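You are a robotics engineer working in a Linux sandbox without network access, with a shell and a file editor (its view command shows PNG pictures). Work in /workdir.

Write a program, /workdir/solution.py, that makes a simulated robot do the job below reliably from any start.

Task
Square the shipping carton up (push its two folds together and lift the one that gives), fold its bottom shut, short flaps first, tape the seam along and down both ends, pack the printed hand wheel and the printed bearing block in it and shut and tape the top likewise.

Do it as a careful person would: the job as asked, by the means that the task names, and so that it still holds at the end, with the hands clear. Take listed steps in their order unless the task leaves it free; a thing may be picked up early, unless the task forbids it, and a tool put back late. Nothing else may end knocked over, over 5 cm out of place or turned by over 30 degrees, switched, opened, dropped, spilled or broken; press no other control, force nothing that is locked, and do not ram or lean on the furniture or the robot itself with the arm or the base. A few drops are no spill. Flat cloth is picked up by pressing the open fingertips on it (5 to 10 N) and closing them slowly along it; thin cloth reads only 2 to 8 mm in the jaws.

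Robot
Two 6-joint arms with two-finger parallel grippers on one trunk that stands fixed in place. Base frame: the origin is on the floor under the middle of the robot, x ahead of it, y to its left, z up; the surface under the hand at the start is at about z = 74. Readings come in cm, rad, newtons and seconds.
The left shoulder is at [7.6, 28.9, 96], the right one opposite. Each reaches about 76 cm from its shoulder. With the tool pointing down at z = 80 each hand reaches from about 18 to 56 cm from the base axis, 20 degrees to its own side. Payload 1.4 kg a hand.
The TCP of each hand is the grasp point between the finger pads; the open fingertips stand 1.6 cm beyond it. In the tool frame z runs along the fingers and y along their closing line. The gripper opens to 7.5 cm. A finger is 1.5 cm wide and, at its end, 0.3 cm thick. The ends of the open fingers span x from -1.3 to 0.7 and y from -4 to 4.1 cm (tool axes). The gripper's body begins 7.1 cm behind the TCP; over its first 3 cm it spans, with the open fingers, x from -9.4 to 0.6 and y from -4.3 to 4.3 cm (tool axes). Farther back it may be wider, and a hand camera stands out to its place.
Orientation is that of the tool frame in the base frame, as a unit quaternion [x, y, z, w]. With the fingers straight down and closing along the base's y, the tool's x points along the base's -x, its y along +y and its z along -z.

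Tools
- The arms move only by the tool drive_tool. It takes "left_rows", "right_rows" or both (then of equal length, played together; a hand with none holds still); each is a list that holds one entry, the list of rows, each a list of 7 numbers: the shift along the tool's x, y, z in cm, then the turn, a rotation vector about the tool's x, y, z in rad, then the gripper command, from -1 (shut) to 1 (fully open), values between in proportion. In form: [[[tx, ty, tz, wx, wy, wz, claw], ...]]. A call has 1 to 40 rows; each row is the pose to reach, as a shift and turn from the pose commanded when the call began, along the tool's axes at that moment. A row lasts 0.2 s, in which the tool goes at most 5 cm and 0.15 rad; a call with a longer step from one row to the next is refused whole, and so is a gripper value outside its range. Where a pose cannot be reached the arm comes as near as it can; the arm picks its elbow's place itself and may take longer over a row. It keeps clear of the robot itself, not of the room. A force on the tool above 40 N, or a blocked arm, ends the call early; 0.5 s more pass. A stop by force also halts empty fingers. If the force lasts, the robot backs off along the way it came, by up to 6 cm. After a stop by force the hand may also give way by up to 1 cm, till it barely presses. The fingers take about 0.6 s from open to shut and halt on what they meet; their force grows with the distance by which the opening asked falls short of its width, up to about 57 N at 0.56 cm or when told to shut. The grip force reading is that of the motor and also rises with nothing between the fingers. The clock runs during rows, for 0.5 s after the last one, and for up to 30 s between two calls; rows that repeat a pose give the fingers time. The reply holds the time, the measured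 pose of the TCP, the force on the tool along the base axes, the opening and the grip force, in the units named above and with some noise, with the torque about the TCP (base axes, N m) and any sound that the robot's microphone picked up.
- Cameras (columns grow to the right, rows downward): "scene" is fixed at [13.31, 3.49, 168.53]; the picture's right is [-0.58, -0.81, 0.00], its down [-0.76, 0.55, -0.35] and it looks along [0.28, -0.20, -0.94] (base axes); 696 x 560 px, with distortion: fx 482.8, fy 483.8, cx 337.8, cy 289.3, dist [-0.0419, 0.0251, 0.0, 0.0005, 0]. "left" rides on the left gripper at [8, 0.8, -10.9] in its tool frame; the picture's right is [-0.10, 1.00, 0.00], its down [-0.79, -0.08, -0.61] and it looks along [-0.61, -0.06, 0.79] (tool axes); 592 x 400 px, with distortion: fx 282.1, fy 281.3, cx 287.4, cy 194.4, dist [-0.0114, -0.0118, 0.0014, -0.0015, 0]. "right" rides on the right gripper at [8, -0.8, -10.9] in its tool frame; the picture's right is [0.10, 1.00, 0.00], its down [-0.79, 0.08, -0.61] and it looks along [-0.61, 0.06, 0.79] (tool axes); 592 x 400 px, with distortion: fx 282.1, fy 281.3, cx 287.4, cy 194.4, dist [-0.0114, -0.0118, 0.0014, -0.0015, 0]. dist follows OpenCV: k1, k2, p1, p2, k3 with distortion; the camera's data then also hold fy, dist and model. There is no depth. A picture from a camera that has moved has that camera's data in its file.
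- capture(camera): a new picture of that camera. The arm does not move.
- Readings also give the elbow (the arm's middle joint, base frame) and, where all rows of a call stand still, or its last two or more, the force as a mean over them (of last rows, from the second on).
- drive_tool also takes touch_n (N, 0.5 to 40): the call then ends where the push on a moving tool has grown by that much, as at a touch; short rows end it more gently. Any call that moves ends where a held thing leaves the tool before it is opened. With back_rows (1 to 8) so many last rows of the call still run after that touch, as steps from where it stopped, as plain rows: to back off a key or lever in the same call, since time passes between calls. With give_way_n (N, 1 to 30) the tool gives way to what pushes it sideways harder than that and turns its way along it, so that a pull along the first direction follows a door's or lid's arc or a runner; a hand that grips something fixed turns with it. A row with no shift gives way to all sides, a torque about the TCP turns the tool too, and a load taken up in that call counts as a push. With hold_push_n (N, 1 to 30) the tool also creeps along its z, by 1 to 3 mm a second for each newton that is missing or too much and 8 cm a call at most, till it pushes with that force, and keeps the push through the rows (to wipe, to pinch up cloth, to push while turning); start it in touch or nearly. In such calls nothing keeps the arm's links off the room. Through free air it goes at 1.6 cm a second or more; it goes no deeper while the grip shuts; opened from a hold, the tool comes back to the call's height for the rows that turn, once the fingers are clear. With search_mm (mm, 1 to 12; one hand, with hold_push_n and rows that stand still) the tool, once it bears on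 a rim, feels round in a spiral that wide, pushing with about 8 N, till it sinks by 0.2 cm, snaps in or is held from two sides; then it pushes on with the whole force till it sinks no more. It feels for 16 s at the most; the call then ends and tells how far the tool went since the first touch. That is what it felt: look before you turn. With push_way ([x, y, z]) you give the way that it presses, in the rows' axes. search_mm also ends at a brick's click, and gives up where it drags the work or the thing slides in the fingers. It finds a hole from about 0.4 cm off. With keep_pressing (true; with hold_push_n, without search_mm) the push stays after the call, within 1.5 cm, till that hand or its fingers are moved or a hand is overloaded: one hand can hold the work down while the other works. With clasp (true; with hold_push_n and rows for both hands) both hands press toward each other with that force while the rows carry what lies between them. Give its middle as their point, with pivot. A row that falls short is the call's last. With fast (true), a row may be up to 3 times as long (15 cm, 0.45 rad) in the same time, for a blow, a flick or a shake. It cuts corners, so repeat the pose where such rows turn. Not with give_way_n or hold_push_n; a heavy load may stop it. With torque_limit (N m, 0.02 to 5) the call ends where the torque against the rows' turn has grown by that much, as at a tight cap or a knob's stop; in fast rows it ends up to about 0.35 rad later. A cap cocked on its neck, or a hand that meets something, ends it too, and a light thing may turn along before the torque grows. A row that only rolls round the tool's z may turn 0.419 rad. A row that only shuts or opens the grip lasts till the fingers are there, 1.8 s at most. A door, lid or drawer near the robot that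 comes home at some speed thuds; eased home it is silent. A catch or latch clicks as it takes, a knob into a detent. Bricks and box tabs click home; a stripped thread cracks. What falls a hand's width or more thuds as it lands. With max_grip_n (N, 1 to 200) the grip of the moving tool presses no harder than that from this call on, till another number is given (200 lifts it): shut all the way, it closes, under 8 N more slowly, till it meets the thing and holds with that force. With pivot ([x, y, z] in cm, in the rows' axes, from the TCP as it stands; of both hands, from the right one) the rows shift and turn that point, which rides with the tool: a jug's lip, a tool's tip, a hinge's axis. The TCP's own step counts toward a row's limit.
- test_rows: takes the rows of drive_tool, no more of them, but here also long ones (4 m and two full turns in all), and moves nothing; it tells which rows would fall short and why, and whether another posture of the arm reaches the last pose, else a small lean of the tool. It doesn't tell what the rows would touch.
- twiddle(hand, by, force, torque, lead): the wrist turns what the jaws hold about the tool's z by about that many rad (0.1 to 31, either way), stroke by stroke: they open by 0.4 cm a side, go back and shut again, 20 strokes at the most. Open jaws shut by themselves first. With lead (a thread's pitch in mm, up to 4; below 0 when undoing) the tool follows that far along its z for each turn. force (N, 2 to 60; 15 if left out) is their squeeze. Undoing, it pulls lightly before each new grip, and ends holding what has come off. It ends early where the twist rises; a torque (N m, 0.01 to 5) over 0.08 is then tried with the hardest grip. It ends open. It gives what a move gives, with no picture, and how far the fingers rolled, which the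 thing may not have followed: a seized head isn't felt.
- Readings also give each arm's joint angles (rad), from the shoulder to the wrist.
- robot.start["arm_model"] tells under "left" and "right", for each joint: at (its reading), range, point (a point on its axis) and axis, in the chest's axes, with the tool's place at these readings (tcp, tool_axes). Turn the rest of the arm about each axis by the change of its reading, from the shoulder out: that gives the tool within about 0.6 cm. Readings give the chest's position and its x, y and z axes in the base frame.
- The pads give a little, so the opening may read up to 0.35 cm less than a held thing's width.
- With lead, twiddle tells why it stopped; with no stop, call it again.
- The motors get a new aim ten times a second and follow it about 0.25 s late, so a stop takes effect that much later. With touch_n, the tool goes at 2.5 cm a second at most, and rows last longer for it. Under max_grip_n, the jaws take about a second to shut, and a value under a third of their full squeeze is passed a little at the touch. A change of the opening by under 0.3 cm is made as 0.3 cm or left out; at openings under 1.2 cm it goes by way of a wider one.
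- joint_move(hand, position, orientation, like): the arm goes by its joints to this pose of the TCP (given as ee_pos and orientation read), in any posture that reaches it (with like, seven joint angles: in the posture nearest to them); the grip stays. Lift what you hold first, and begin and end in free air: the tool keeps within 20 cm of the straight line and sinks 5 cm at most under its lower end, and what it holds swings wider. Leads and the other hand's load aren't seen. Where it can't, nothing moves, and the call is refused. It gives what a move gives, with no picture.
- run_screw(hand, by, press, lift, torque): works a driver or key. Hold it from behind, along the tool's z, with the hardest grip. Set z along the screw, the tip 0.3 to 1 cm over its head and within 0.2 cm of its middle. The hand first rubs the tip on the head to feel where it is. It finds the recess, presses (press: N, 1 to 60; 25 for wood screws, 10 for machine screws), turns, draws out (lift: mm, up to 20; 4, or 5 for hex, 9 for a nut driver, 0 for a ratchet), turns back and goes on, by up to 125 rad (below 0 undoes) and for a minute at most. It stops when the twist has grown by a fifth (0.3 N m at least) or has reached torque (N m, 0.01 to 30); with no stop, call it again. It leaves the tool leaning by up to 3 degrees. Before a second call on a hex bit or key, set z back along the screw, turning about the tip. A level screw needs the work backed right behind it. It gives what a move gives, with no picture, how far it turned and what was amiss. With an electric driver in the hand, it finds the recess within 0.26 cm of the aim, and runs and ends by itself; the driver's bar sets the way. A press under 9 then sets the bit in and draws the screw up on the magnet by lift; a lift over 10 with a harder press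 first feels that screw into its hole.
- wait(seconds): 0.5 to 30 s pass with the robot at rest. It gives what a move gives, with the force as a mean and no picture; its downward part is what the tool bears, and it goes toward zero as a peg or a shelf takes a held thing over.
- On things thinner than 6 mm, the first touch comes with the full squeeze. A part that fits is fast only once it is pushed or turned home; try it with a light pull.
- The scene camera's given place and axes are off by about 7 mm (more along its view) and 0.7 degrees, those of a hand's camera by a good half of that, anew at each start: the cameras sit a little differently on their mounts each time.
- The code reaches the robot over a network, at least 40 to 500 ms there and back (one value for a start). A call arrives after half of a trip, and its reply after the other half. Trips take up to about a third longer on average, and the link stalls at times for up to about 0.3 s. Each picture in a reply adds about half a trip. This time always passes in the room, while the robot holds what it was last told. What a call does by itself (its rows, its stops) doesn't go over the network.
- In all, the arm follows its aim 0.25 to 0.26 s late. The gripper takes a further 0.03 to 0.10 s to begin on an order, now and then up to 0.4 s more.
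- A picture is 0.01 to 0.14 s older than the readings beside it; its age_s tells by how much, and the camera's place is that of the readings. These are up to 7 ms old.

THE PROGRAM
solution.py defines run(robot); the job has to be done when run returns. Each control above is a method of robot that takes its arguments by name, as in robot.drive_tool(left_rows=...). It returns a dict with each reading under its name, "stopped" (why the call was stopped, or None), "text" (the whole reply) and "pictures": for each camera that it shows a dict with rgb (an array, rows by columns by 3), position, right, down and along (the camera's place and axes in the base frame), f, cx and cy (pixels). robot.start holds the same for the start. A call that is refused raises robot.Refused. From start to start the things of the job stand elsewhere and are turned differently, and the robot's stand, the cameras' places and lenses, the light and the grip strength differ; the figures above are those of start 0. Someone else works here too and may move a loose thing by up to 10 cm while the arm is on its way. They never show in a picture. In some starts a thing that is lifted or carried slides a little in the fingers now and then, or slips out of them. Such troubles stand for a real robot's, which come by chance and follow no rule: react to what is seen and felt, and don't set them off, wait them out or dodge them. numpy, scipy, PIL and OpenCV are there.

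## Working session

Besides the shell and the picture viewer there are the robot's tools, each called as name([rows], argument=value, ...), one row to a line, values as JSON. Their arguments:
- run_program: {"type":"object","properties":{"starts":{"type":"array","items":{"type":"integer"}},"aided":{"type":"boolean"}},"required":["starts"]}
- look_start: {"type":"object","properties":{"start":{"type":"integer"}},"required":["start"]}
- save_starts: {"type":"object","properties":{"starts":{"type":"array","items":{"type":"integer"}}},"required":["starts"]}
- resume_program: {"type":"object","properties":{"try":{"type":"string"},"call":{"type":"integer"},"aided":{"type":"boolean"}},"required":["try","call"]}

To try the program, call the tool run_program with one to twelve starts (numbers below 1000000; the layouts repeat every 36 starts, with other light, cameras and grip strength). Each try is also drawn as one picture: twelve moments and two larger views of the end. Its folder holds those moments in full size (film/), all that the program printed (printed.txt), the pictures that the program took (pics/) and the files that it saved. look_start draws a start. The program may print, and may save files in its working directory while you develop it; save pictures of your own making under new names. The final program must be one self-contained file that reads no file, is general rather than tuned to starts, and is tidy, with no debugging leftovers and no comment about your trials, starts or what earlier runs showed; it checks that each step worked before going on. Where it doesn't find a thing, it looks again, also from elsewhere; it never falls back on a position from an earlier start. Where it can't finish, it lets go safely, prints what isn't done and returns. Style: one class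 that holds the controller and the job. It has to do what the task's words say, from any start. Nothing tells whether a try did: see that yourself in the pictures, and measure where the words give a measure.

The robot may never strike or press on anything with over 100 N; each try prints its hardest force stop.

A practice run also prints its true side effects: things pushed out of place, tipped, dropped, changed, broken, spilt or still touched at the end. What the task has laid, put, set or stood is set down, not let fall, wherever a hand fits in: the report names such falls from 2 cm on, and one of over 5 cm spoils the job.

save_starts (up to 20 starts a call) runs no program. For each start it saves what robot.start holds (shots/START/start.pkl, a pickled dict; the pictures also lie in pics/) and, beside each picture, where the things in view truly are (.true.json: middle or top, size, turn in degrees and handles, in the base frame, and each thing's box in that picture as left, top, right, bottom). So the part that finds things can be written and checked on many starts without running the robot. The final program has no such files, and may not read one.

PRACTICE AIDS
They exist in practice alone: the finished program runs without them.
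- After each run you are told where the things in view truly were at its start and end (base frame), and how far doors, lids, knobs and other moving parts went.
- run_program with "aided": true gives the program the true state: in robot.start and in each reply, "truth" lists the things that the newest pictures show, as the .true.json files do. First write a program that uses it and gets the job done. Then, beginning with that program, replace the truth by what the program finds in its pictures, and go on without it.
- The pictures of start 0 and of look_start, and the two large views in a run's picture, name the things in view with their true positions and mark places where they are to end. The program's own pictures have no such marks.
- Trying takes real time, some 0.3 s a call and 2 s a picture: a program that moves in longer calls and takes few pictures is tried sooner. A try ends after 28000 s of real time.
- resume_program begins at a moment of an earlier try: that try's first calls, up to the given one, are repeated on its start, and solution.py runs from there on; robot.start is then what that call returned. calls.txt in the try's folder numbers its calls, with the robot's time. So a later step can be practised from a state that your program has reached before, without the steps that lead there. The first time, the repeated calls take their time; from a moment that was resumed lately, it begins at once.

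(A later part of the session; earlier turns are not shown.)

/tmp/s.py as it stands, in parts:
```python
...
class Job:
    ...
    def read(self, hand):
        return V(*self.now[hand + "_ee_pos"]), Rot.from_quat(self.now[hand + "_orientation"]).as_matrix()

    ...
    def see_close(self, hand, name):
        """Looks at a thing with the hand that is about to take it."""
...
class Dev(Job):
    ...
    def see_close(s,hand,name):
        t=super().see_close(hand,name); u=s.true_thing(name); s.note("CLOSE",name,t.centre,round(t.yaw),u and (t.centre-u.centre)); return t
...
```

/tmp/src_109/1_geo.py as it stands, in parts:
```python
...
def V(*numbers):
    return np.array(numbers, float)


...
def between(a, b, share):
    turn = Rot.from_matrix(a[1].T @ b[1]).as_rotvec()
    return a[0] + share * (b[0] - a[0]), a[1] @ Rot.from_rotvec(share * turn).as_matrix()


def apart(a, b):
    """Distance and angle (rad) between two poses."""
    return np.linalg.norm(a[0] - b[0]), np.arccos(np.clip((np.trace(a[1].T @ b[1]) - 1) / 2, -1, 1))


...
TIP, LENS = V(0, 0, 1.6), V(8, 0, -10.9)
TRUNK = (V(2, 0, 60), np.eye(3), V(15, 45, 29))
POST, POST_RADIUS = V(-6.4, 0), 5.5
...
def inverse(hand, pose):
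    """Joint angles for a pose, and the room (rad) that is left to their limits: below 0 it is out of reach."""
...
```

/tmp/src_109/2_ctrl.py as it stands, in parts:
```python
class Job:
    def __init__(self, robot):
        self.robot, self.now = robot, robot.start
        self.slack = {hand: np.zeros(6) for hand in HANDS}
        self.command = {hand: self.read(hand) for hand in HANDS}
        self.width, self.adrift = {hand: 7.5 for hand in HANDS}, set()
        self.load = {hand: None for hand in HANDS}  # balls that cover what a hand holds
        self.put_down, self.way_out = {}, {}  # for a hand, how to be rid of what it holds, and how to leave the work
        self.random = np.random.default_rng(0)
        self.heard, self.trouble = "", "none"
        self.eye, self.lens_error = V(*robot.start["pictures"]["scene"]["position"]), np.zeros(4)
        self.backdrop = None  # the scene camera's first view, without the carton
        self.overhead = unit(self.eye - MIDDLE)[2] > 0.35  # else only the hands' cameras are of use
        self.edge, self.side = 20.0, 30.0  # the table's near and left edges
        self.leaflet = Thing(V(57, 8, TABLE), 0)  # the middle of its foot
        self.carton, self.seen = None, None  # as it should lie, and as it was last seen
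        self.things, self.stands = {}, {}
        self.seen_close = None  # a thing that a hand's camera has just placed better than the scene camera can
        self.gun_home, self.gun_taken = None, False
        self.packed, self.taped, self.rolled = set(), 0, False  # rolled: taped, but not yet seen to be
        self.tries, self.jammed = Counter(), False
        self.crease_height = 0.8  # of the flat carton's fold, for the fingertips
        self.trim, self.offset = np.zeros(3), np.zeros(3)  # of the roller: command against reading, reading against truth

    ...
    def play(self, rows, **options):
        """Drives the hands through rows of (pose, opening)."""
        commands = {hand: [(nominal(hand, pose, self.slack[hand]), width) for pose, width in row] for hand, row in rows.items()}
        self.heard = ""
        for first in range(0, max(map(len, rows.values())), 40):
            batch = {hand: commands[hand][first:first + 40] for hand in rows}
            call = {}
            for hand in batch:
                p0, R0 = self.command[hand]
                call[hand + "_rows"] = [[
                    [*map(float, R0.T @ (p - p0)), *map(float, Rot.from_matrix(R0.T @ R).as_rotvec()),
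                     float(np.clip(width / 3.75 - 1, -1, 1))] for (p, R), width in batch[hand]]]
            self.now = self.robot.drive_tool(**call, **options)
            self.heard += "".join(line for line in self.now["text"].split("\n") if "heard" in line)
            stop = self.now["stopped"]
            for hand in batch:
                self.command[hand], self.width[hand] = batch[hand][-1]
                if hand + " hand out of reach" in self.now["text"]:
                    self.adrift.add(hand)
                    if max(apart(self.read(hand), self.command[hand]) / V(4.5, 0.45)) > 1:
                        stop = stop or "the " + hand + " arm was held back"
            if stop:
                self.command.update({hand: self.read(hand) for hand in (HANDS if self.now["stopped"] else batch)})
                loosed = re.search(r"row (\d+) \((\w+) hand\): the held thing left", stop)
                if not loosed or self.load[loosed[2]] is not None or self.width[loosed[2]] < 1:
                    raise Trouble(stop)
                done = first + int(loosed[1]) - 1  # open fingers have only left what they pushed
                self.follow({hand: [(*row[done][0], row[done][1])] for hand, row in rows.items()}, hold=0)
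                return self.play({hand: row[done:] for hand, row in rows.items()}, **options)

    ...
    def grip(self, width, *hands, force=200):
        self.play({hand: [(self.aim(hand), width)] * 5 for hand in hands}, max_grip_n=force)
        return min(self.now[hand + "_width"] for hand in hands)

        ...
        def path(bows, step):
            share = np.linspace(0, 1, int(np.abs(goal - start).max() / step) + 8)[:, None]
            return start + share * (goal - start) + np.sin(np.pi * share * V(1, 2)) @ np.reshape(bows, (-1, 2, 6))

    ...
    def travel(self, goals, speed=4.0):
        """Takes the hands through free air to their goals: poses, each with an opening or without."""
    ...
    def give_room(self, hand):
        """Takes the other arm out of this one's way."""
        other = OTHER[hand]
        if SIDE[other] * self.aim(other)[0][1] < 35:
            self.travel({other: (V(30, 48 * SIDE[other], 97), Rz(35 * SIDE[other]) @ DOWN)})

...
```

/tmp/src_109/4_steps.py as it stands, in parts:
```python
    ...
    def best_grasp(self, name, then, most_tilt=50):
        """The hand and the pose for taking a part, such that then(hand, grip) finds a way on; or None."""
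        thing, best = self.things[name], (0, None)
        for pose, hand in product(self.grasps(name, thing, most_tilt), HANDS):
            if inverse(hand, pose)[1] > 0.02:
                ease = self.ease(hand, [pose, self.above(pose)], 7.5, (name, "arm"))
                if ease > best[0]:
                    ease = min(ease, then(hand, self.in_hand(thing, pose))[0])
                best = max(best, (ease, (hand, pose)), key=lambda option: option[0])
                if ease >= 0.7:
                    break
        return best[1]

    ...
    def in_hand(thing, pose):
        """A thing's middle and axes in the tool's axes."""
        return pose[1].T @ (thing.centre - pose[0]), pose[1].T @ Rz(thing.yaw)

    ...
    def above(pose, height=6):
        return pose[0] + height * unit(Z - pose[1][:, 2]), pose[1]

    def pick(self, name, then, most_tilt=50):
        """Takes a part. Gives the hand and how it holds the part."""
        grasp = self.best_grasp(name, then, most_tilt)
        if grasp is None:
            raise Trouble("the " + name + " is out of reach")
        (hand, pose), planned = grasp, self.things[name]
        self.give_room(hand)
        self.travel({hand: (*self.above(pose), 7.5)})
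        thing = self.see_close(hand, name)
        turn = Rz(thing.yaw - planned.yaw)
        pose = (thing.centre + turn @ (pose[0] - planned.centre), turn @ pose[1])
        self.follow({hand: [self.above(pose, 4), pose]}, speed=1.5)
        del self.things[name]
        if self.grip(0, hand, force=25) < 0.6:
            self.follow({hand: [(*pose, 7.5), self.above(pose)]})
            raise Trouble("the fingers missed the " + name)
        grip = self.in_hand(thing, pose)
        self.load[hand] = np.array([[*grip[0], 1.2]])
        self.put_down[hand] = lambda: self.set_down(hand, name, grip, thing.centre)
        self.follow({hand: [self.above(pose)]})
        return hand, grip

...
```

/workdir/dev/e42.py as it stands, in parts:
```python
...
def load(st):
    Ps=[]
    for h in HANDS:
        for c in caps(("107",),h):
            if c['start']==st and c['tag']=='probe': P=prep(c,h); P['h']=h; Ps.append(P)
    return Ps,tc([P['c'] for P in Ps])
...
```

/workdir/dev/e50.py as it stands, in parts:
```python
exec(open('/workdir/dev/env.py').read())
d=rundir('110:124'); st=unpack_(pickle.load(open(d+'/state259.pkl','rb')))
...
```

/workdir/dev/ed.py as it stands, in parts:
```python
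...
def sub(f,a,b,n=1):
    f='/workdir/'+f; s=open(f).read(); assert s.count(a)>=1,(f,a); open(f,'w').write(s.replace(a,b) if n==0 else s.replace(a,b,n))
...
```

```bash
cd /workdir; cat > dev/e51.py <<'E'
import glob,re
for f in sorted(glob.glob('/workdir/runs/1[01]*/log.txt')):
    L=open(f).read().split('\n'); t=None
    for i,l in enumerate(L):
        m=re.match(r'\[(\d+)\] (\w+) t=([\d.]+)',l)
        if m:
            if i+1<len(L) and 'TEXT' in L[i+1]:
                n=re.search(r' [lr](\d+) ',l)
                print(f[14:26],m[1],'dt%.1f'%(float(m[3])-t),'n',n and n[1],re.sub(r' hand out of reach, approached as far as the arm can|\(1 is at the shoulder\)','',L[i+1])[8:150])
            t=float(m[3])
E
python3 dev/e51.py | tail -45
```

```text
100_start105 33 dt2.1 n 7  right: row 6 (row 6: joint 4 at its end ; short by 1.0 cm and 0.035 rad)
100_start105 255 dt2.5 n 9  right: row 8 (row 8: the arm would meet the robot's body; short by 1.5 cm and 0.035 rad)
100_start107 80 dt2.4 n 5  right: row 1 (row 1: the arm can't take that pose from this posture; short by 0.0 cm and 0.052 rad)
100_start110 381 dt2.0 n 7  right: row 6 (row 6: the arm would meet the robot's body; short by 0.4 cm and 0.017 rad)
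100_start110 382 dt0.8 n 3  right: row 1 (row 1: the arm would meet the robot's body; short by 0.8 cm and 0.0 rad)
100_start125 382 dt3.6 n 16  left: row 15 (row 15: joint 4 at its end ; short by 1.7 cm and 0.052 rad)
100_start125 446 dt2.7 n 10  left: row 9 (row 9: the arm would meet the other arm; short by 1.2 cm and 0.035 rad)
100_start125 580 dt0.8 n 13  left: row 1 (row 1: the arm would meet the other arm; short by 0.6 cm and 0.0 rad)
100_start125 582 dt0.8 n 11  right: row 1 (row 1: the arm would meet the other arm; short by 0.3 cm and 0.0 rad)
100_start125 706 dt2.9 n 11  left: row 10 (row 10: the arm would meet the other arm; short by 1.0 cm and 0.017 rad)
100_start125 781 dt2.5 n 9  left: row 8 (row 8: the arm would meet the other arm; short by 1.6 cm and 0.035 rad)
100_start125 783 dt0.9 n 16  right: row 1 (row 1: the arm would meet the other arm; short by 1.2 cm and 0.0 rad)
100_start125 785 dt0.8 n 16  right: row 1 (row 1: the arm would meet the other arm; short by 1.1 cm and 0.0 rad)
100_start125 787 dt0.9 n 16  right: row 1 (row 1: the arm would meet the other arm; short by 1.1 cm and 0.0 rad)
100_start125 789 dt0.8 n 16  right: row 1 (row 1: the arm would meet the other arm; short by 1.1 cm and 0.0 rad)
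103_start125 478 dt1.2 n 4  right: row 3 (row 3: joint 4 at its end ; short by 0.7 cm and 0.0 rad)
104_start119 459 dt2.3 n 12  right: row 7 (row 7: the arm would meet the other arm; short by 1.3 cm and 0.017 rad)
106_start124 680 dt1.0 n 4  right: row 1 (row 1: the arm would meet the other arm; short by 0.6 cm and 0.017 rad)
106_start124 681 dt0.9 n 4  right: row 1 (row 1: the arm would meet the other arm; short by 0.7 cm and 0.017 rad)
106_start124 683 dt0.9 n 5  right: row 1 (row 1: the arm would meet the other arm; short by 0.6 cm and 0.017 rad)
106_start124 684 dt0.9 n 6  right: row 1 (row 1: the arm would meet the other arm; short by 1.4 cm and 0.0 rad)
106_start124 753 dt1.3 n 4  right: row 3 (row 3: the arm would meet the other arm; short by 0.7 cm and 0.017 rad)
106_start124 754 dt0.9 n 4  right: row 1 (row 1: the arm would meet the other arm; short by 0.6 cm and 0.017 rad)
106_start124 755 dt1.0 n 5  right: row 1 (row 1: the arm would meet the other arm; short by 0.5 cm and 0.0 rad)
106_start124 757 dt0.9 n 4  right: row 1 (row 1: the arm would meet the other arm; short by 0.8 cm and 0.035 rad)
106_start124 758 dt0.9 n 7  right: row 1 (row 1: the arm would meet the other arm; short by 1.2 cm and 0.017 rad)
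106_start124 829 dt0.9 n 4  right: row 1 (row 1: the arm would meet the other arm; short by 0.7 cm and 0.017 rad)
106_start124 830 dt0.9 n 5  right: row 1 (row 1: the arm would meet the other arm; short by 0.6 cm and 0.0 rad)
106_start124 832 dt1.0 n 4  right: row 1 (row 1: the arm would meet the other arm; short by 0.7 cm and 0.035 rad)
106_start124 833 dt0.9 n 7  right: row 1 (row 1: the arm would meet the other arm; short by 1.0 cm and 0.017 rad)
106_start124 902 dt1.3 n 4  right: row 3 (row 3: the arm would meet the other arm; short by 0.4 cm and 0.0 rad)
106_start124 903 dt0.9 n 4  right: row 1 (row 1: the arm would meet the other arm; short by 0.7 cm and 0.017 rad)
106_start124 904 dt1.0 n 5  right: row 1 (row 1: the arm would meet the other arm; short by 0.6 cm and 0.0 rad)
106_start124 906 dt0.9 n 4  right: row 1 (row 1: the arm would meet the other arm; short by 0.8 cm and 0.035 rad)
106_start124 907 dt0.9 n 7  right: row 1 (row 1: the arm would meet the other arm; short by 1.2 cm and 0.017 rad)
107_start116 13 dt1.9 n 6  left: row 3 (row 3: the arm can't take that pose from this posture; short by 0.5 cm and 0.035 rad)
110_start124 262 dt1.8 n 6  right: row 3 (row 3: the arm would meet the robot's body; short by 1.0 cm and 0.0 rad)
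110_start124 268 dt2.8 n 20  right: row 8 (row 8: joint 4 at its end ; short by 1.1 cm and 0.035 rad)
110_start124 276 dt1.7 n 6  right: row 3 (row 3: the arm would meet the robot's body; short by 1.3 cm and 0.0 rad)
110_start124 286 dt1.8 n 6  right: row 3 (row 3: the arm would meet the robot's body; short by 1.3 cm and 0.0 rad)
110_start124 292 dt2.9 n 20  right: row 8 (row 8: joint 4 at its end ; short by 3.4 cm and 0.122 rad)
110_start124 300 dt1.7 n 6  right: row 3 (row 3: the arm would meet the robot's body; short by 1.1 cm and 0.0 rad)
110_start124 310 dt1.8 n 6  right: row 3 (row 3: the arm would meet the robot's body; short by 1.0 cm and 0.0 rad)
110_start124 320 dt1.7 n 6  right: row 3 (row 3: the arm would meet the robot's body; short by 0.8 cm and 0.0 rad)
110_start124 326 dt3.0 n 21  right: row 9 (row 9: joint 4 at its end ; short by 1.1 cm and 0.035 rad)
```

```bash
cd /workdir; cat dev/ed.py; cat > /tmp/p.py <<'E'
import sys; sys.path.insert(0,'/workdir/dev')
from ed import *
sub('src/2_ctrl.py','''            stop = self.now["stopped"]
            for hand in batch:
                self.command[hand], self.width[hand] = batch[hand][-1]
                if hand + " hand out of reach" in self.now["text"]:
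                    self.adrift.add(hand)
                    if max(apart(self.read(hand), self.command[hand]) / V(4.5, 0.45)) > 1:
                        stop = stop or "the " + hand + " arm was held back"
''','''            stop = self.now["stopped"]
            short = re.search(r"(\\w+) hand out of reach.*?row (\\d+).*?short by ([\\d.]+) cm", self.now["text"])
            for hand in batch:
                poses = [self.command[hand]] + [pose for pose, _ in batch[hand]]
                self.command[hand], self.width[hand] = batch[hand][-1]
                if short:  # that row was the call's last
                    reached, missed = poses[int(short[2]) - 1:][:2]
                    lack = float(short[3]) / max(apart(reached, missed)[0], float(short[3]), 0.01)
                    self.command[hand] = between(missed, reached, lack * (hand == short[1]))
                    self.adrift.add(short[1])
                    if max(apart(self.command[hand], commands[hand][-1][0]) / V(3, 0.3)) > 1:
                        stop = stop or "the " + short[1] + " arm was held back"
''')
sub('src/1_geo.py','TRUNK = (V(2, 0, 60), np.eye(3), V(15, 45, 29))','TRUNK = (V(2, 0, 60), np.eye(3), V(15.8, 45, 29))')
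sub('src/4_steps.py','''            if inverse(hand, pose)[1] > 0.02:
                ease = self.ease(hand, [pose, self.above(pose)], 7.5, (name, "arm"))
''','''            if inverse(hand, pose)[1] > 0.02:
                ease = self.ease(hand, [pose, self.above(pose)], 7.5, (name, "arm"))
                ease *= 0.5 ** sum(by == hand and max(apart(pose, other) / V(3, 0.5)) < 1 for by, other in self.failed_grasps)
''')
sub('src/4_steps.py','''        self.give_room(hand)
        self.travel({hand: (*self.above(pose), 7.5)})
        thing = self.see_close(hand, name)
''','''        self.failed_grasps.append(grasp)
        self.give_room(hand)
        self.travel({hand: (*self.above(pose), 7.5)})
        thing = self.see_close(hand, name)
''')
sub('src/4_steps.py','''        grip = self.in_hand(thing, pose)
        self.load[hand] = np.array([[*grip[0], 1.2]])
''','''        grip = self.in_hand(thing, pose)
        self.failed_grasps.pop()
        self.load[hand] = np.array([[*grip[0], 1.2]])
''')
sub('src/2_ctrl.py','''        self.tries, self.jammed = Counter(), False
''','''        self.tries, self.failed_grasps, self.jammed = Counter(), [], False
''')
E
python3 /tmp/p.py; sed -n 218,585p src/4_steps.py
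```

```text
import re
def sub(f,a,b,n=1):
    f='/workdir/'+f; s=open(f).read(); assert s.count(a)>=1,(f,a); open(f,'w').write(s.replace(a,b) if n==0 else s.replace(a,b,n))
def meth(f,name,new):
    """replace a method (with its decorator) by new text"""
    f='/workdir/'+f; s=open(f).read()
    m=re.search(r"^(    @\w+\n)?    def "+name+r"\(.*?(?=^    def |^    @|^    # ----|^class |^def |\Z)",s,re.S|re.M); assert m,(f,name)
    open(f,'w').write(s[:m.start()]+(new.strip('\n')+"\n\n" if new.strip() else "")+s[m.end():])
        outlines = [panels(resting(place, Rz(yaw) @ LYING, 2, (0, 0, 0, 0))) for place, yaw in way]
        place, yaw = way[-1]
        hand = place + np.array(list(product((-2, 3), (18, 23), [0]))) @ Rz(yaw).T
        self.clear_away(outlines + [hand] + self.work_room())

    def slide_along(self, way):
        """Presses on the flat carton with both hands and slides it through places and yaws."""
        yaw = way[0][1]
        spot = heading(90 - np.clip(yaw / 2, -45, 45)) * (12 if abs(yaw) > 45 else 15)

        def presses(hand, back, tilt):
            tips = np.array([(place + Rz(turn) @ (SIDE[hand] * spot - back * X)) * V(1, 1, 0) for place, turn in way])
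            drags = [unit(b - a + 1e-6) for a, b in zip(tips, tips[1:])]
            stops = [(tips[0], 4, 0 * Z), (tips[0], 0.5, 0 * Z), (tips[0], -0.3, -4 * Z),
                     *[(tip + 0.5 * drag, -0.3, 2 * drag - 4 * Z) for tip, drag in zip(tips[1:], drags)],
                     (tips[-1], 0.3, 0 * Z), (tips[-1], 4, 0 * Z)]
            return [(*touching(hand, tip + (TABLE + 0.9 + height) * Z,
                               leaning(unit(tip - V(6, 30 * SIDE[hand], 0)), tilt), force), 0) for tip, height, force in stops]
        ways = {hand: max([(self.ease(hand, presses(hand, back, tilt), 0) - back / 30 - tilt / 300, presses(hand, back, tilt))
                           for back, tilt in product((0, 4) if abs(yaw) < 45 else (0,), (15, 28, 40))],
                          key=lambda option: option[0])[1] for hand in HANDS}
        self.travel({hand: ways[hand][0] for hand in HANDS})
        self.check_carton()
        self.follow({hand: ways[hand][1:-2] for hand in HANDS}, speed=1.2, hold=2)
        self.follow({hand: ways[hand][-2:] for hand in HANDS}, speed=1.2, hold=0)
        self.carton = resting(way[-1][0], LYING, self.carton.shear, self.carton.flaps)

    def fold_grip(self, hand, yaw, tilt=35):
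        """The tool's axes for pushing on a fold of the lying carton."""
        return Rz(yaw) @ Rx(-SIDE[hand] * tilt) @ Ry(-15 * (hand == "right")) @ DOWN

    def at_fold(self, hand, place, force=(0, 0, 0), tilt=35):
        """The command that puts the shut fingertips at a place beside the lying carton."""
        return (*touching(hand, place, self.fold_grip(hand, azimuth(self.carton.axes[:, 2]), tilt), force), 0)

    def set_on_table(self, hand, place):
        """Lowers the fingertips to a place on the table. Gives the place at which the hand feels it."""
        if not self.touch(hand, self.at_fold(hand, place - 1.5 * Z), 2.8):
            raise Trouble("the " + hand + " hand does not find the table")
        return self.tip(hand)

    def open_up(self):
        way = self.flat_way()
        self.make_room(way)
        if len(way) > 1:
            self.slide_along(way)
        else:
            self.crease_height = 0.3 + (self.crease_height + self.open_flat(self.crease_height) - 0.3) % 1.1

    def open_flat(self, height):
        """Pushes the two folds together, lifts the right one and carries it over the top. The right fingertips have
        to meet the fold at the height of its crease: gives how much higher to try next."""
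        left, middle = self.carton.axes[:, 0], self.carton.centre * V(1, 1, 0) + TABLE * Z
        places = {hand: middle + SIDE[hand] * (LONG + SHORT + 1.6) * left for hand in HANDS}
        self.travel({hand: self.at_fold(hand, places[hand] + 4.5 * Z) for hand in HANDS})
        self.check_carton()
        corner, fold = (self.set_on_table(hand, places[hand]) for hand in HANDS)
        fold, start = fold + height * Z, fold
        self.follow({"left": [self.at_fold("left", corner, -3 * Z)], "right": [self.at_fold("right", fold + 0.3 * Z)]})
        for way in np.arange(0.35, 7.5, 0.35):
            self.follow({"right": [self.at_fold("right", fold + way * left)]}, hold=2)
            met = way > 1 and V(*self.now["right_wrist_force"]) @ left < -4
            if met:
                break
            fold[2] += np.clip(start[2] + height - self.tip("right")[2], -0.3, 0.3) * 0.6
        fold, span = self.tip("right"), np.linalg.norm(self.tip("left") - self.tip("right"))

        def arc(angle, force, out=0):
            place = fold + 2 * SHORT * left + (2 * SHORT + out) * (Z * sin(angle) - left * cos(angle))
            return self.at_fold("right", place, force * unit(corner - place))
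        if met:
            stops = ((0, 5), (7, 8), (10, 14), (10, 19), (20, 17), (34, 12))
            self.follow({"right": [arc(*stop) for stop in stops],
                         "left": [self.at_fold("left", corner, -3 * Z - 0.6 * force * left) for _, force in stops]}, speed=0.5, hold=2)
        stiff = met and np.linalg.norm(self.tip("left") - self.tip("right")) > span - 1.6
        if not met:
            way = [self.at_fold("right", fold + 4 * Z)]
        elif stiff:
            self.follow({"right": [arc(20, 8)], "left": [self.at_fold("left", corner, -2 * Z)]}, speed=1, hold=0)
            way = [arc(3, 3), arc(2, 0, 2), arc(15, 0, 3)]
        else:
            self.follow({"right": [arc(45, 6), arc(65, 2), arc(85, 2, -0.8), arc(107, 2, -1.2)],
                         "left": [self.at_fold("left", corner, -2 * Z, tilt) for tilt in (35, 40, 48, 52)]}, speed=1)
            self.wait(25)
            way = [arc(85, 0, -0.8), arc(65, 0), arc(52, 0), arc(47, 0, 4)]
            self.carton = resting(corner - left * (LONG + 4.4), self.carton.axes, 55, self.carton.flaps)
        self.follow({"right": way}, speed=1, hold=0)
        self.follow({"left": [self.shifted("left", 2 * left + 4 * Z)]}, hold=0)
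        return 0.15 if stiff else -0.1 if met else -0.23

    def stand_up(self):
        """Takes the lying carton by the uppermost flap of its near end and stands it on its far end."""
        carton, options = self.carton, []
        taped = carton.axes[0, 2] < 0
        away = carton.axes[:, 2] * (-1 if taped else 1)
        if taped:
            end, deep, tall, back = self.pack_place(), 2 * LONG, 2 * WALL - 0.4, 0
        else:
            end, deep, tall, back = self.square_place(), 2 * SHORT * sin(carton.shear), FLAP + 2 * WALL, SHORT * cos(carton.shear)
        yaw = azimuth(away)
        for hand, aside, steep, flat in product(HANDS[::-1], (0,) if taped else (0, 2.5, -2.5), (80, 74), (10, 16, 22, 30)):
            def hold(share, tipped, pitch, lift=0.0, width=0.0, out=0.0):
                R = Rz(yaw * (1 - share)) @ Ry(min(pitch, steep)) @ frame(X, SIDE[hand] * Y)
                swing = deep * sin(min(tipped, flat - 10)) * away
                hinge = ((1 - share) * (first + swing) + share * last) * V(1, 1, 0)
                height = TABLE + BOARD / 2 + deep * cos(tipped) + tall * sin(tipped) + lift
                return hinge + height * Z - (4.9 + out) * R[:, 2], R, width
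            first = carton.centre + Rz(yaw) @ V(0.4 * taped - WALL, aside - back, 0)
            last = end + V(deep / 2, aside - back, 0)
            sink = 0.4 - 4.9 * sin(flat)
            way = [hold(0, 0, flat + 14, sink + 3, 7, 5.5), hold(0, 0, flat + 7, sink - 1.8, 7, 5.5), hold(0, 0, flat, sink, 7),
                   hold(0, 0, flat, sink, 2.5), hold(0, flat - 10, flat), hold(0.1, flat - 2, flat), hold(0.35, 36, 40, 0.5), hold(0.55, 52, 55, 1),
                   hold(0.75, 70, 72, 1.5), hold(1, 90, 80, 2.5), hold(1, 90, 80, 1.6)]
            leave = [hold(1, 90, 76, 0, 4.5, 3), hold(1, 90, 66, 0, 4.5, 5.5)]
            options.append((self.ease(hand, way + leave, 4.5) - flat / 100 - abs(aside) / 100, hand, way, leave))
        _, hand, way, leave = max(options, key=lambda option: option[0])
        self.give_room(hand)
        self.travel({hand: way[0]})
        self.check_carton()
        self.follow({hand: way[1:4]}, speed=1.5, hold=0)
        self.follow({hand: way[4:5]}, speed=1, hold=0, max_grip_n=30)
        self.pinch(hand)
        self.follow({hand: way[5:]}, speed=1.2, turn=0.08, hold=2)
        self.grip(4.5, hand)
        self.follow({hand: leave}, speed=1.5, hold=0)
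        self.carton = resting(end, Ry(90) @ Rz(-yaw) @ carton.axes, carton.shear, carton.flaps)

    def pinch(self, *hands):
        if self.grip(0, *hands, force=30) < 0.12:
            self.grip(5, *hands)
            self.follow({hand: [self.above(self.aim(hand))] for hand in hands}, hold=0)
            raise Trouble("the fingers missed the flap")

    # ---------------------------------------------------------------- the standing carton

    def long_axis(self, near=0):
        return near + wrap(azimuth(self.carton.axes[:, 0]) - near, 180)

    def rim(self):
        """The middle of the carton's upper end, level with the hinges of the long flaps."""
        return self.carton.centre + WALL * Z

    def top_is_up(self):
        return self.carton.axes[2, 2] > 0.5

    def flap(self, inward):
        """The angle of the upper flap that folds this way."""
        return self.carton.flaps[int(self.top_is_up()), np.argmax(np.array([Y, -X, -Y, X]) @ self.carton.axes.T @ inward)]

    def set_flaps(self, long, angle):
        flaps = self.carton.flaps.copy()
        flaps[int(self.top_is_up()), 1 - long::2] = angle
        self.carton = self.carton._replace(flaps=flaps)

    def stands_at(self, place, yaw, leeway=1.0):
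        return abs(wrap(yaw - self.long_axis(), 180)) < 4.5 * leeway and np.linalg.norm((place - self.rim())[:2]) < 1.8 * leeway

    def turn(self, place, yaw):
        """Takes the standing carton by a long flap and sets it at this place, with its long axis along this yaw."""
        start, options = self.rim(), []
        shift = (place - start) * V(1, 1, 0)
        least = wrap(yaw - self.long_axis(), 180)
        for twist, hand, wall, lean, tilt in product([least] + [least - np.sign(least) * 180] * int(abs(least) > 50),
                                                     HANDS[::-1], (1, -1), (1, -1), (25, 12, 38)):
            along = heading(self.long_axis())
            R = leaning(lean * along, tilt)
            bent = self.flap(wall * np.cross(along, Z))
            spot = wall * (SHORT - 3 * sin(bent)) * np.cross(Z, along) - 2 * lean * along + 6.2 * Z
            way = [(start + spot + 4.5 * Z - 2 * lean * along, R, 4.9), (start + spot, R, 4.9)]
            way += [(start + f * shift + Rz(f * twist) @ spot + min(1, 8 * f, 8 - 8 * f) * Z, Rz(f * twist) @ R, 0)
                    for f in np.linspace(0.1, 1, 10)]
            way.append((way[-1][0] + 4.2 * Z - Rz(twist) @ along * 2 * lean, way[-1][1], 4.9))
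            cost = abs(twist) / 1000 + abs(tilt - 25) / 200 + max(abs(bent) - 10, 0) / 8
            options.append((self.ease(hand, way, 4.9) - cost, hand, way, twist))
        _, hand, way, twist = max(options, key=lambda option: option[0])
        self.give_room(hand)
        self.travel({hand: way[0]})
        self.check_carton()
        self.follow({hand: way[1:2]}, speed=1.5)
        self.pinch(hand)
        self.follow({hand: way[2:-1]}, speed=1.5, turn=0.1, hold=2)
        self.grip(4.9, hand)
        self.follow({hand: way[-1:]}, speed=1.5, hold=0)
        self.carton = self.carton._replace(centre=self.carton.centre + shift, axes=Rz(twist) @ self.carton.axes)

    def twist(self):
        """Both hands take the short flaps, bend the walls past square for a time, and tuck the flaps in at square,
        with the pads of the outer fingers, which don't slip."""
        start, yaw, shear = self.rim(), self.long_axis(90), self.carton.shear
        shift = (self.square_place() - start) * V(1, 1, 0)
        over = 140 if shear < 95 else 70
        stops = [(0, shear, 4.5, 6), (0, shear, 0, 6), *[(f, shear + f * (over - shear), 0.5, 0) for f in np.linspace(0, 1, 6)],
                 (1, (over + 92) / 2, 0.5, 0), (1, 92, 0, 0)]
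        tucks = [(0, 5.7, 0, 0), (15, 5.7, 3, 12), (30, 5.7, 8, 16), (45, 5.6, 14, 18), (60, 5.5, 20, 19), (80, 5.3, 24, 21),
                 (100, 5.1, 25, 22), (70, 5.3, 20, 5), (40, 5.7, 12, 0), (10, 9.5, 5, 0)]

        def grips(hand, tilt):
            poses, inward = [], -SIDE[hand] * Y
            for share, angle, lift, width in stops:
                turn = yaw + share * (90 - yaw) - 0.6 * max(angle - 92, 0)
                wall = heading(turn + angle - 180)
                place = start + share * shift + SIDE[hand] * LONG * heading(turn) + (5.8 + lift) * Z - (1 + lift / 2.5) * wall
                poses.append((place, leaning(wall, tilt), width))
            for angle, radius, bend, moment in tucks:
                place = start + shift - LONG * inward - 0.4 * Z + radius * (inward * sin(angle) + Z * cos(angle))
                R = Rx(-SIDE[hand] * bend) @ leaning(X, np.interp(angle, (20, 70), (tilt, 10)))
                force = (inward * cos(angle) - Z * sin(angle)) * moment / radius
                poses.append((*touching(hand, place, R, force, V(0, SIDE[hand] * 1.9, 1.6)), 3.8))
            return poses
        ways = self.best_pair({hand: [grips(hand, tilt) for tilt in (20, 10, 30, 40)] for hand in HANDS}, 4.5)
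        self.travel({hand: ways[hand][0] for hand in HANDS})
        self.check_carton()
        self.follow({hand: ways[hand][1:2] for hand in HANDS}, speed=1.5)
        self.pinch(*HANDS)
        self.follow({hand: ways[hand][2:8] for hand in HANDS}, speed=1.2, turn=0.1)
        for _ in range(2):
            self.wait(29 if shear < 70 else 8)
        self.follow({hand: ways[hand][8:10] for hand in HANDS}, speed=1.2, turn=0.1, hold=2)
        self.grip(3.8, *HANDS)
        self.carton = resting(start + shift, Rz(90) @ BOTTOM_UP, 90, (0, 0, 0, 0))
        self.follow({hand: ways[hand][10:14] for hand in HANDS}, speed=1, hold=0)
        self.jammed = self.tip("left")[1] - self.tip("right")[1] > 14.5
        if self.jammed:
            self.follow({hand: [way[9][:2], (way[9][0] + 4.5 * Z, way[9][1])] for hand, way in ways.items()}, speed=1, hold=0)
            raise Trouble("the short flaps don't fold")
        self.follow({hand: ways[hand][14:] for hand in HANDS}, speed=1, hold=0)
        self.set_flaps(0, 50)

    def spread(self):
        """Bends the long flaps outward from within, one with each hand: leaning in, they bar the short ones."""
        along = heading(self.long_axis(90))

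        def pushes(hand, far, tilt):
            out, R = SIDE[hand] * far * np.cross(along, Z), leaning(-SIDE[hand] * along, tilt)
            stops = [(28, 11, 0), (28, 6, 0), (0, 5.6, 0), (-10, 5.6, 3), (-20, 5.6, 4), (0, 5.6, 0), (28, 6, 0), (28, 11, 0)]
            return [(*touching(hand, self.rim() + (SHORT - 0.3 - 5.6 * sin(angle)) * out + height * Z, R, force * out), 0)
                    for angle, height, force in stops]
        ways = max((self.best_pair({hand: [pushes(hand, far, tilt) for tilt in (35, 45, 55)] for hand in HANDS}, 0)
                    for far in (1, -1)), key=lambda pair: min(self.ease(hand, pair[hand], 0) for hand in HANDS))
        self.travel({hand: ways[hand][0] for hand in HANDS})
        self.follow({hand: ways[hand][1:5] for hand in HANDS}, speed=1, hold=10)
        self.follow({hand: ways[hand][5:] for hand in HANDS}, speed=1.2, hold=0)
        self.jammed = False

    def inward(self, hand, long):
        """The way in which the flap on a hand's side folds."""
        return -SIDE[hand] * heading(self.long_axis(0) + 90 if long else self.long_axis(90))

    def fold_way(self, hand, long, fresh=HANDS):
        """Ease, and stops in and out, for one hand to fold the flap on its side. Fresh creases are broken in turn,
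        while the other hand backs the light carton: low on its own flap, where that won't give, or on the wall."""
        inward = self.inward(hand, long)
        hinge = self.rim() - inward * SHORT if long else self.rim() - inward * LONG - 0.4 * Z

        def on_flap(angle, radius, share, gap=0.3):
            normal = inward * cos(angle) - Z * sin(angle)
            tilt = 52 if long else np.interp(angle, (25, 75, 145), (50, 35, 23))
            return (hinge + radius * (inward * sin(angle) + Z * cos(angle)) - gap * normal, tilt,
                    normal * share * CREASE[long] / radius)

        def backing(depth, height, angle, radius, share, gap=0.3):
            return hinge + height * Z + (depth - gap) * inward, 50, inward * cos(angle) * share * CREASE[long] / radius
        clear = (0, 5.8, 0, 2.5)
        half = [clear, (0, 5.8, 0, 0.8), (14, 5.8, 1.1), (28, 5.9, 1.5), (42, 5.8, 1.5)]
        whole = half + [(57, 5.6, 1.3), (73, 5.3, 1.2), (90, 5, 1.2), (65, 5.3, 0.2), (35, 5.8, 0, 2.5)]
        turns = [(pusher, whole, (0, -1.3)) for pusher in fresh]
        if len(fresh) == 2:
            turns[:1] = [("right", half, (0.3, 2.5)), ("left", whole, (0.9, 1.5))]
        way_in = [on_flap(*stop) if hand == pusher else backing(*back, *stop)
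                  for pusher, stops, back in turns for stop in stops + [clear]] + [on_flap(10, 5.8, 0, 2.5)]
        if long:
            stops = [(45, 5.4, 0), (65, 5, 0.4), (90, 4.7, 1.2)]
            back = [(75, 4.8, 0.6), (60, 5, 0.3), (40, 5.3, 0), (20, 5.5, 0, 3)]
        else:
            sprung = self.flap(inward)
            last = (130 if self.top_is_up() else 145) + (sprung > 60) * np.clip(1.6 * (92 - sprung), -10, 20)
            stops = [(45, 5.6, 0), (75, 5, 0.6), (90, 4.5, 1.05), (105, 4.2, 1.15), (120, 4, 1.15), (last, 4, 1.25)]
            back = [(last - 10, 4, 0.4), (105, 4.3, 0.2), (90, 4.5, 0), (60, 5, 0), (30, 5.5, 0, 3)]
        options = []
        for skew in range(0, 41, 8):
            ways = [[(*touching(hand, place, Ry(-skew) @ leaning(inward, tilt), force), 1.5, place, force @ inward)
                     for place, tilt, force in way]
                    for way in (way_in + [on_flap(*stop) for stop in stops], [on_flap(*stop) for stop in back])]
            options.append((self.ease(hand, ways[0] + ways[1], 1.5) - skew / 200, *ways))
        return max(options, key=lambda option: option[0])

    def fold(self, long):
        """Both hands fold a pair of flaps in from the sides, and hold them until the creases have set. Where they push
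        against each other, the soft arms are driven on until the fingertips have got as far as they should."""
        fresh = [hand for hand in HANDS if self.flap(self.inward(hand, long)) < (35 if long else 20)]
        ways = {hand: self.fold_way(hand, long, fresh) for hand in HANDS}
        self.travel({hand: ways[hand][1][0] for hand in HANDS})
        self.check_carton()
        self.jammed = not long  # until the flaps are seen to have folded
        inward, trim, way = np.array([self.inward(hand, long) for hand in HANDS]), np.zeros(2), []
        for stops in zip(*[ways[hand][1][1:] for hand in HANDS]):
            steered = stops[0][4] > 2.5
            for _ in range(3 if steered else 1):
                way.append([(stop[0] + more * along, stop[1]) for stop, more, along in zip(stops, trim, inward)])
                if not steered:
                    trim = 0.4 * trim
                    break
                self.follow(dict(zip(HANDS, zip(*way))), speed=1)
                way, lag = [], V(*[(stop[3] - self.tip(hand)) @ along for hand, stop, along in zip(HANDS, stops, inward)])
                trim = np.clip(trim + 0.8 * lag, -1, 3)
                if lag.sum() < 1:
                    break
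        self.follow(dict(zip(HANDS, zip(*way))), speed=1)
        self.wait(27 if long or self.top_is_up() else 4)
        self.follow({hand: ways[hand][2] for hand in HANDS}, speed=1.2, hold=0)
        self.set_flaps(long, 53 if long else 90)

    def clasp(self, stops):
        """Clasps the long walls with the pads of the outer fingers, and gives each hand's poses from there on. A stop
        is the share of the way, the place between the pads, the carton's yaw, the gap to its walls and the force."""
        def poses(hand, pitches):
            for share, place, yaw, gap, force in stops:
                outward = SIDE[hand] * heading(90 + yaw)
                R = Rz(yaw) @ Ry(-np.interp(share, (0, 0.6, 1), pitches)) @ Rx(-SIDE[hand] * 33) @ DOWN
                pad = place + outward * (SHORT + BOARD / 2 + gap)
                yield *touching(hand, pad, R, -force * outward, V(0, SIDE[hand] * 3.75, 1.6)), 7.5
        ways = self.best_pair({hand: [list(poses(hand, pitches)) for pitches in product((30, 40, 15), (0, 12, 25), (10, 25, 35))]
                               for hand in HANDS}, 7.5)
        self.travel({hand: ways[hand][0] for hand in HANDS})
        self.check_carton()
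        self.follow({hand: ways[hand][1:3] for hand in HANDS}, speed=0.8)
        return {hand: ways[hand][3:] for hand in HANDS}

    def shove(self, place, yaw):
        """Slides the carton to a place and a yaw when its long flaps are folded."""
        shift, twist = (place - self.rim()) * V(1, 1, 0), wrap(yaw - self.long_axis(), 180)
        stops = [(0, 3, 0, 7), (0, 1, 0, 0), *[(f, 0, 5, 0) for f in np.linspace(0, 1, 7)], (1, 1, 0, 0), (1, 3, 0, 7)]
        turns = [self.long_axis() + twist * stop[0] for stop in stops]
        ways = self.clasp([(share, self.rim() + share * shift - 2 * heading(turn) + (lift - 1.9) * Z, turn, gap, force)
                           for turn, (share, gap, force, lift) in zip(turns, stops)])
        self.follow(ways, speed=1, hold=0)
        self.carton = self.carton._replace(centre=self.carton.centre + shift, axes=Rz(twist) @ self.carton.axes)

    def tip_over(self):
        """Clasps the carton at its near upper corners. Lifted there, it swings its far lower edge back; then it is
        rolled over that edge onto its far wall."""
        self.set_flaps(0, 90)
        self.set_flaps(1, 90)
        carton, yaw, tall = self.carton, self.long_axis(), WALL + FLAP
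        edge = np.clip(self.edge + 17, 44, self.foot(carton.centre[1] + V(-8, 8)).min() - 12) - tall
        corner, stops = carton.axes.T @ (Rz(yaw) @ V(2.1 - LONG, 0, WALL - 1.9)), []
        for share, gap, force, lift in [
                (0, 3, 0, 3), (0, 1, 0, 0), (0, 0, 5, 0), *[(f, 0, 5, 0.5 + 3 * f) for f in np.linspace(0.1, 0.6, 6)],
                *[(f, 0, 5, 0) for f in np.linspace(0.6, 1, 5)], (1, 0, 5, -1.3), (1, 1, 0, -1), (1, 3, 0, 3)]:
            turn = yaw * max(1 - share / 0.6, 0)
            x = np.interp(share, (0, 0.6, 1), (carton.centre[0] + LONG, edge - 2, edge))
            x += tall * sin(90 * share) - LONG * cos(90 * share)
            tipped = resting((x, carton.centre[1]), Rz(turn) @ Ry(90 * share) @ Rz(-yaw) @ carton.axes, 90, carton.flaps)
            stops.append((share, tipped.centre + tipped.axes @ corner + lift * Z, turn, gap, force))
        ways = self.clasp(stops)
        self.follow({hand: ways[hand][:6] for hand in HANDS}, speed=1, hold=3)
        self.follow({hand: ways[hand][6:-2] for hand in HANDS}, speed=1)
        self.follow({hand: ways[hand][-2:] for hand in HANDS}, speed=0.8, hold=0)
        self.carton = tipped

    def square_place(self):
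        x, y, _ = np.minimum(self.stands[False][0], 45)
        return V(x, min(y, max(self.side - 24, x - 55)), 0)

    def pack_place(self):
        return V(np.clip(self.edge + 10.5, 39.5, 45), min(self.stands[False][0][1], max(self.side - 22, -10), -5), 0)
```

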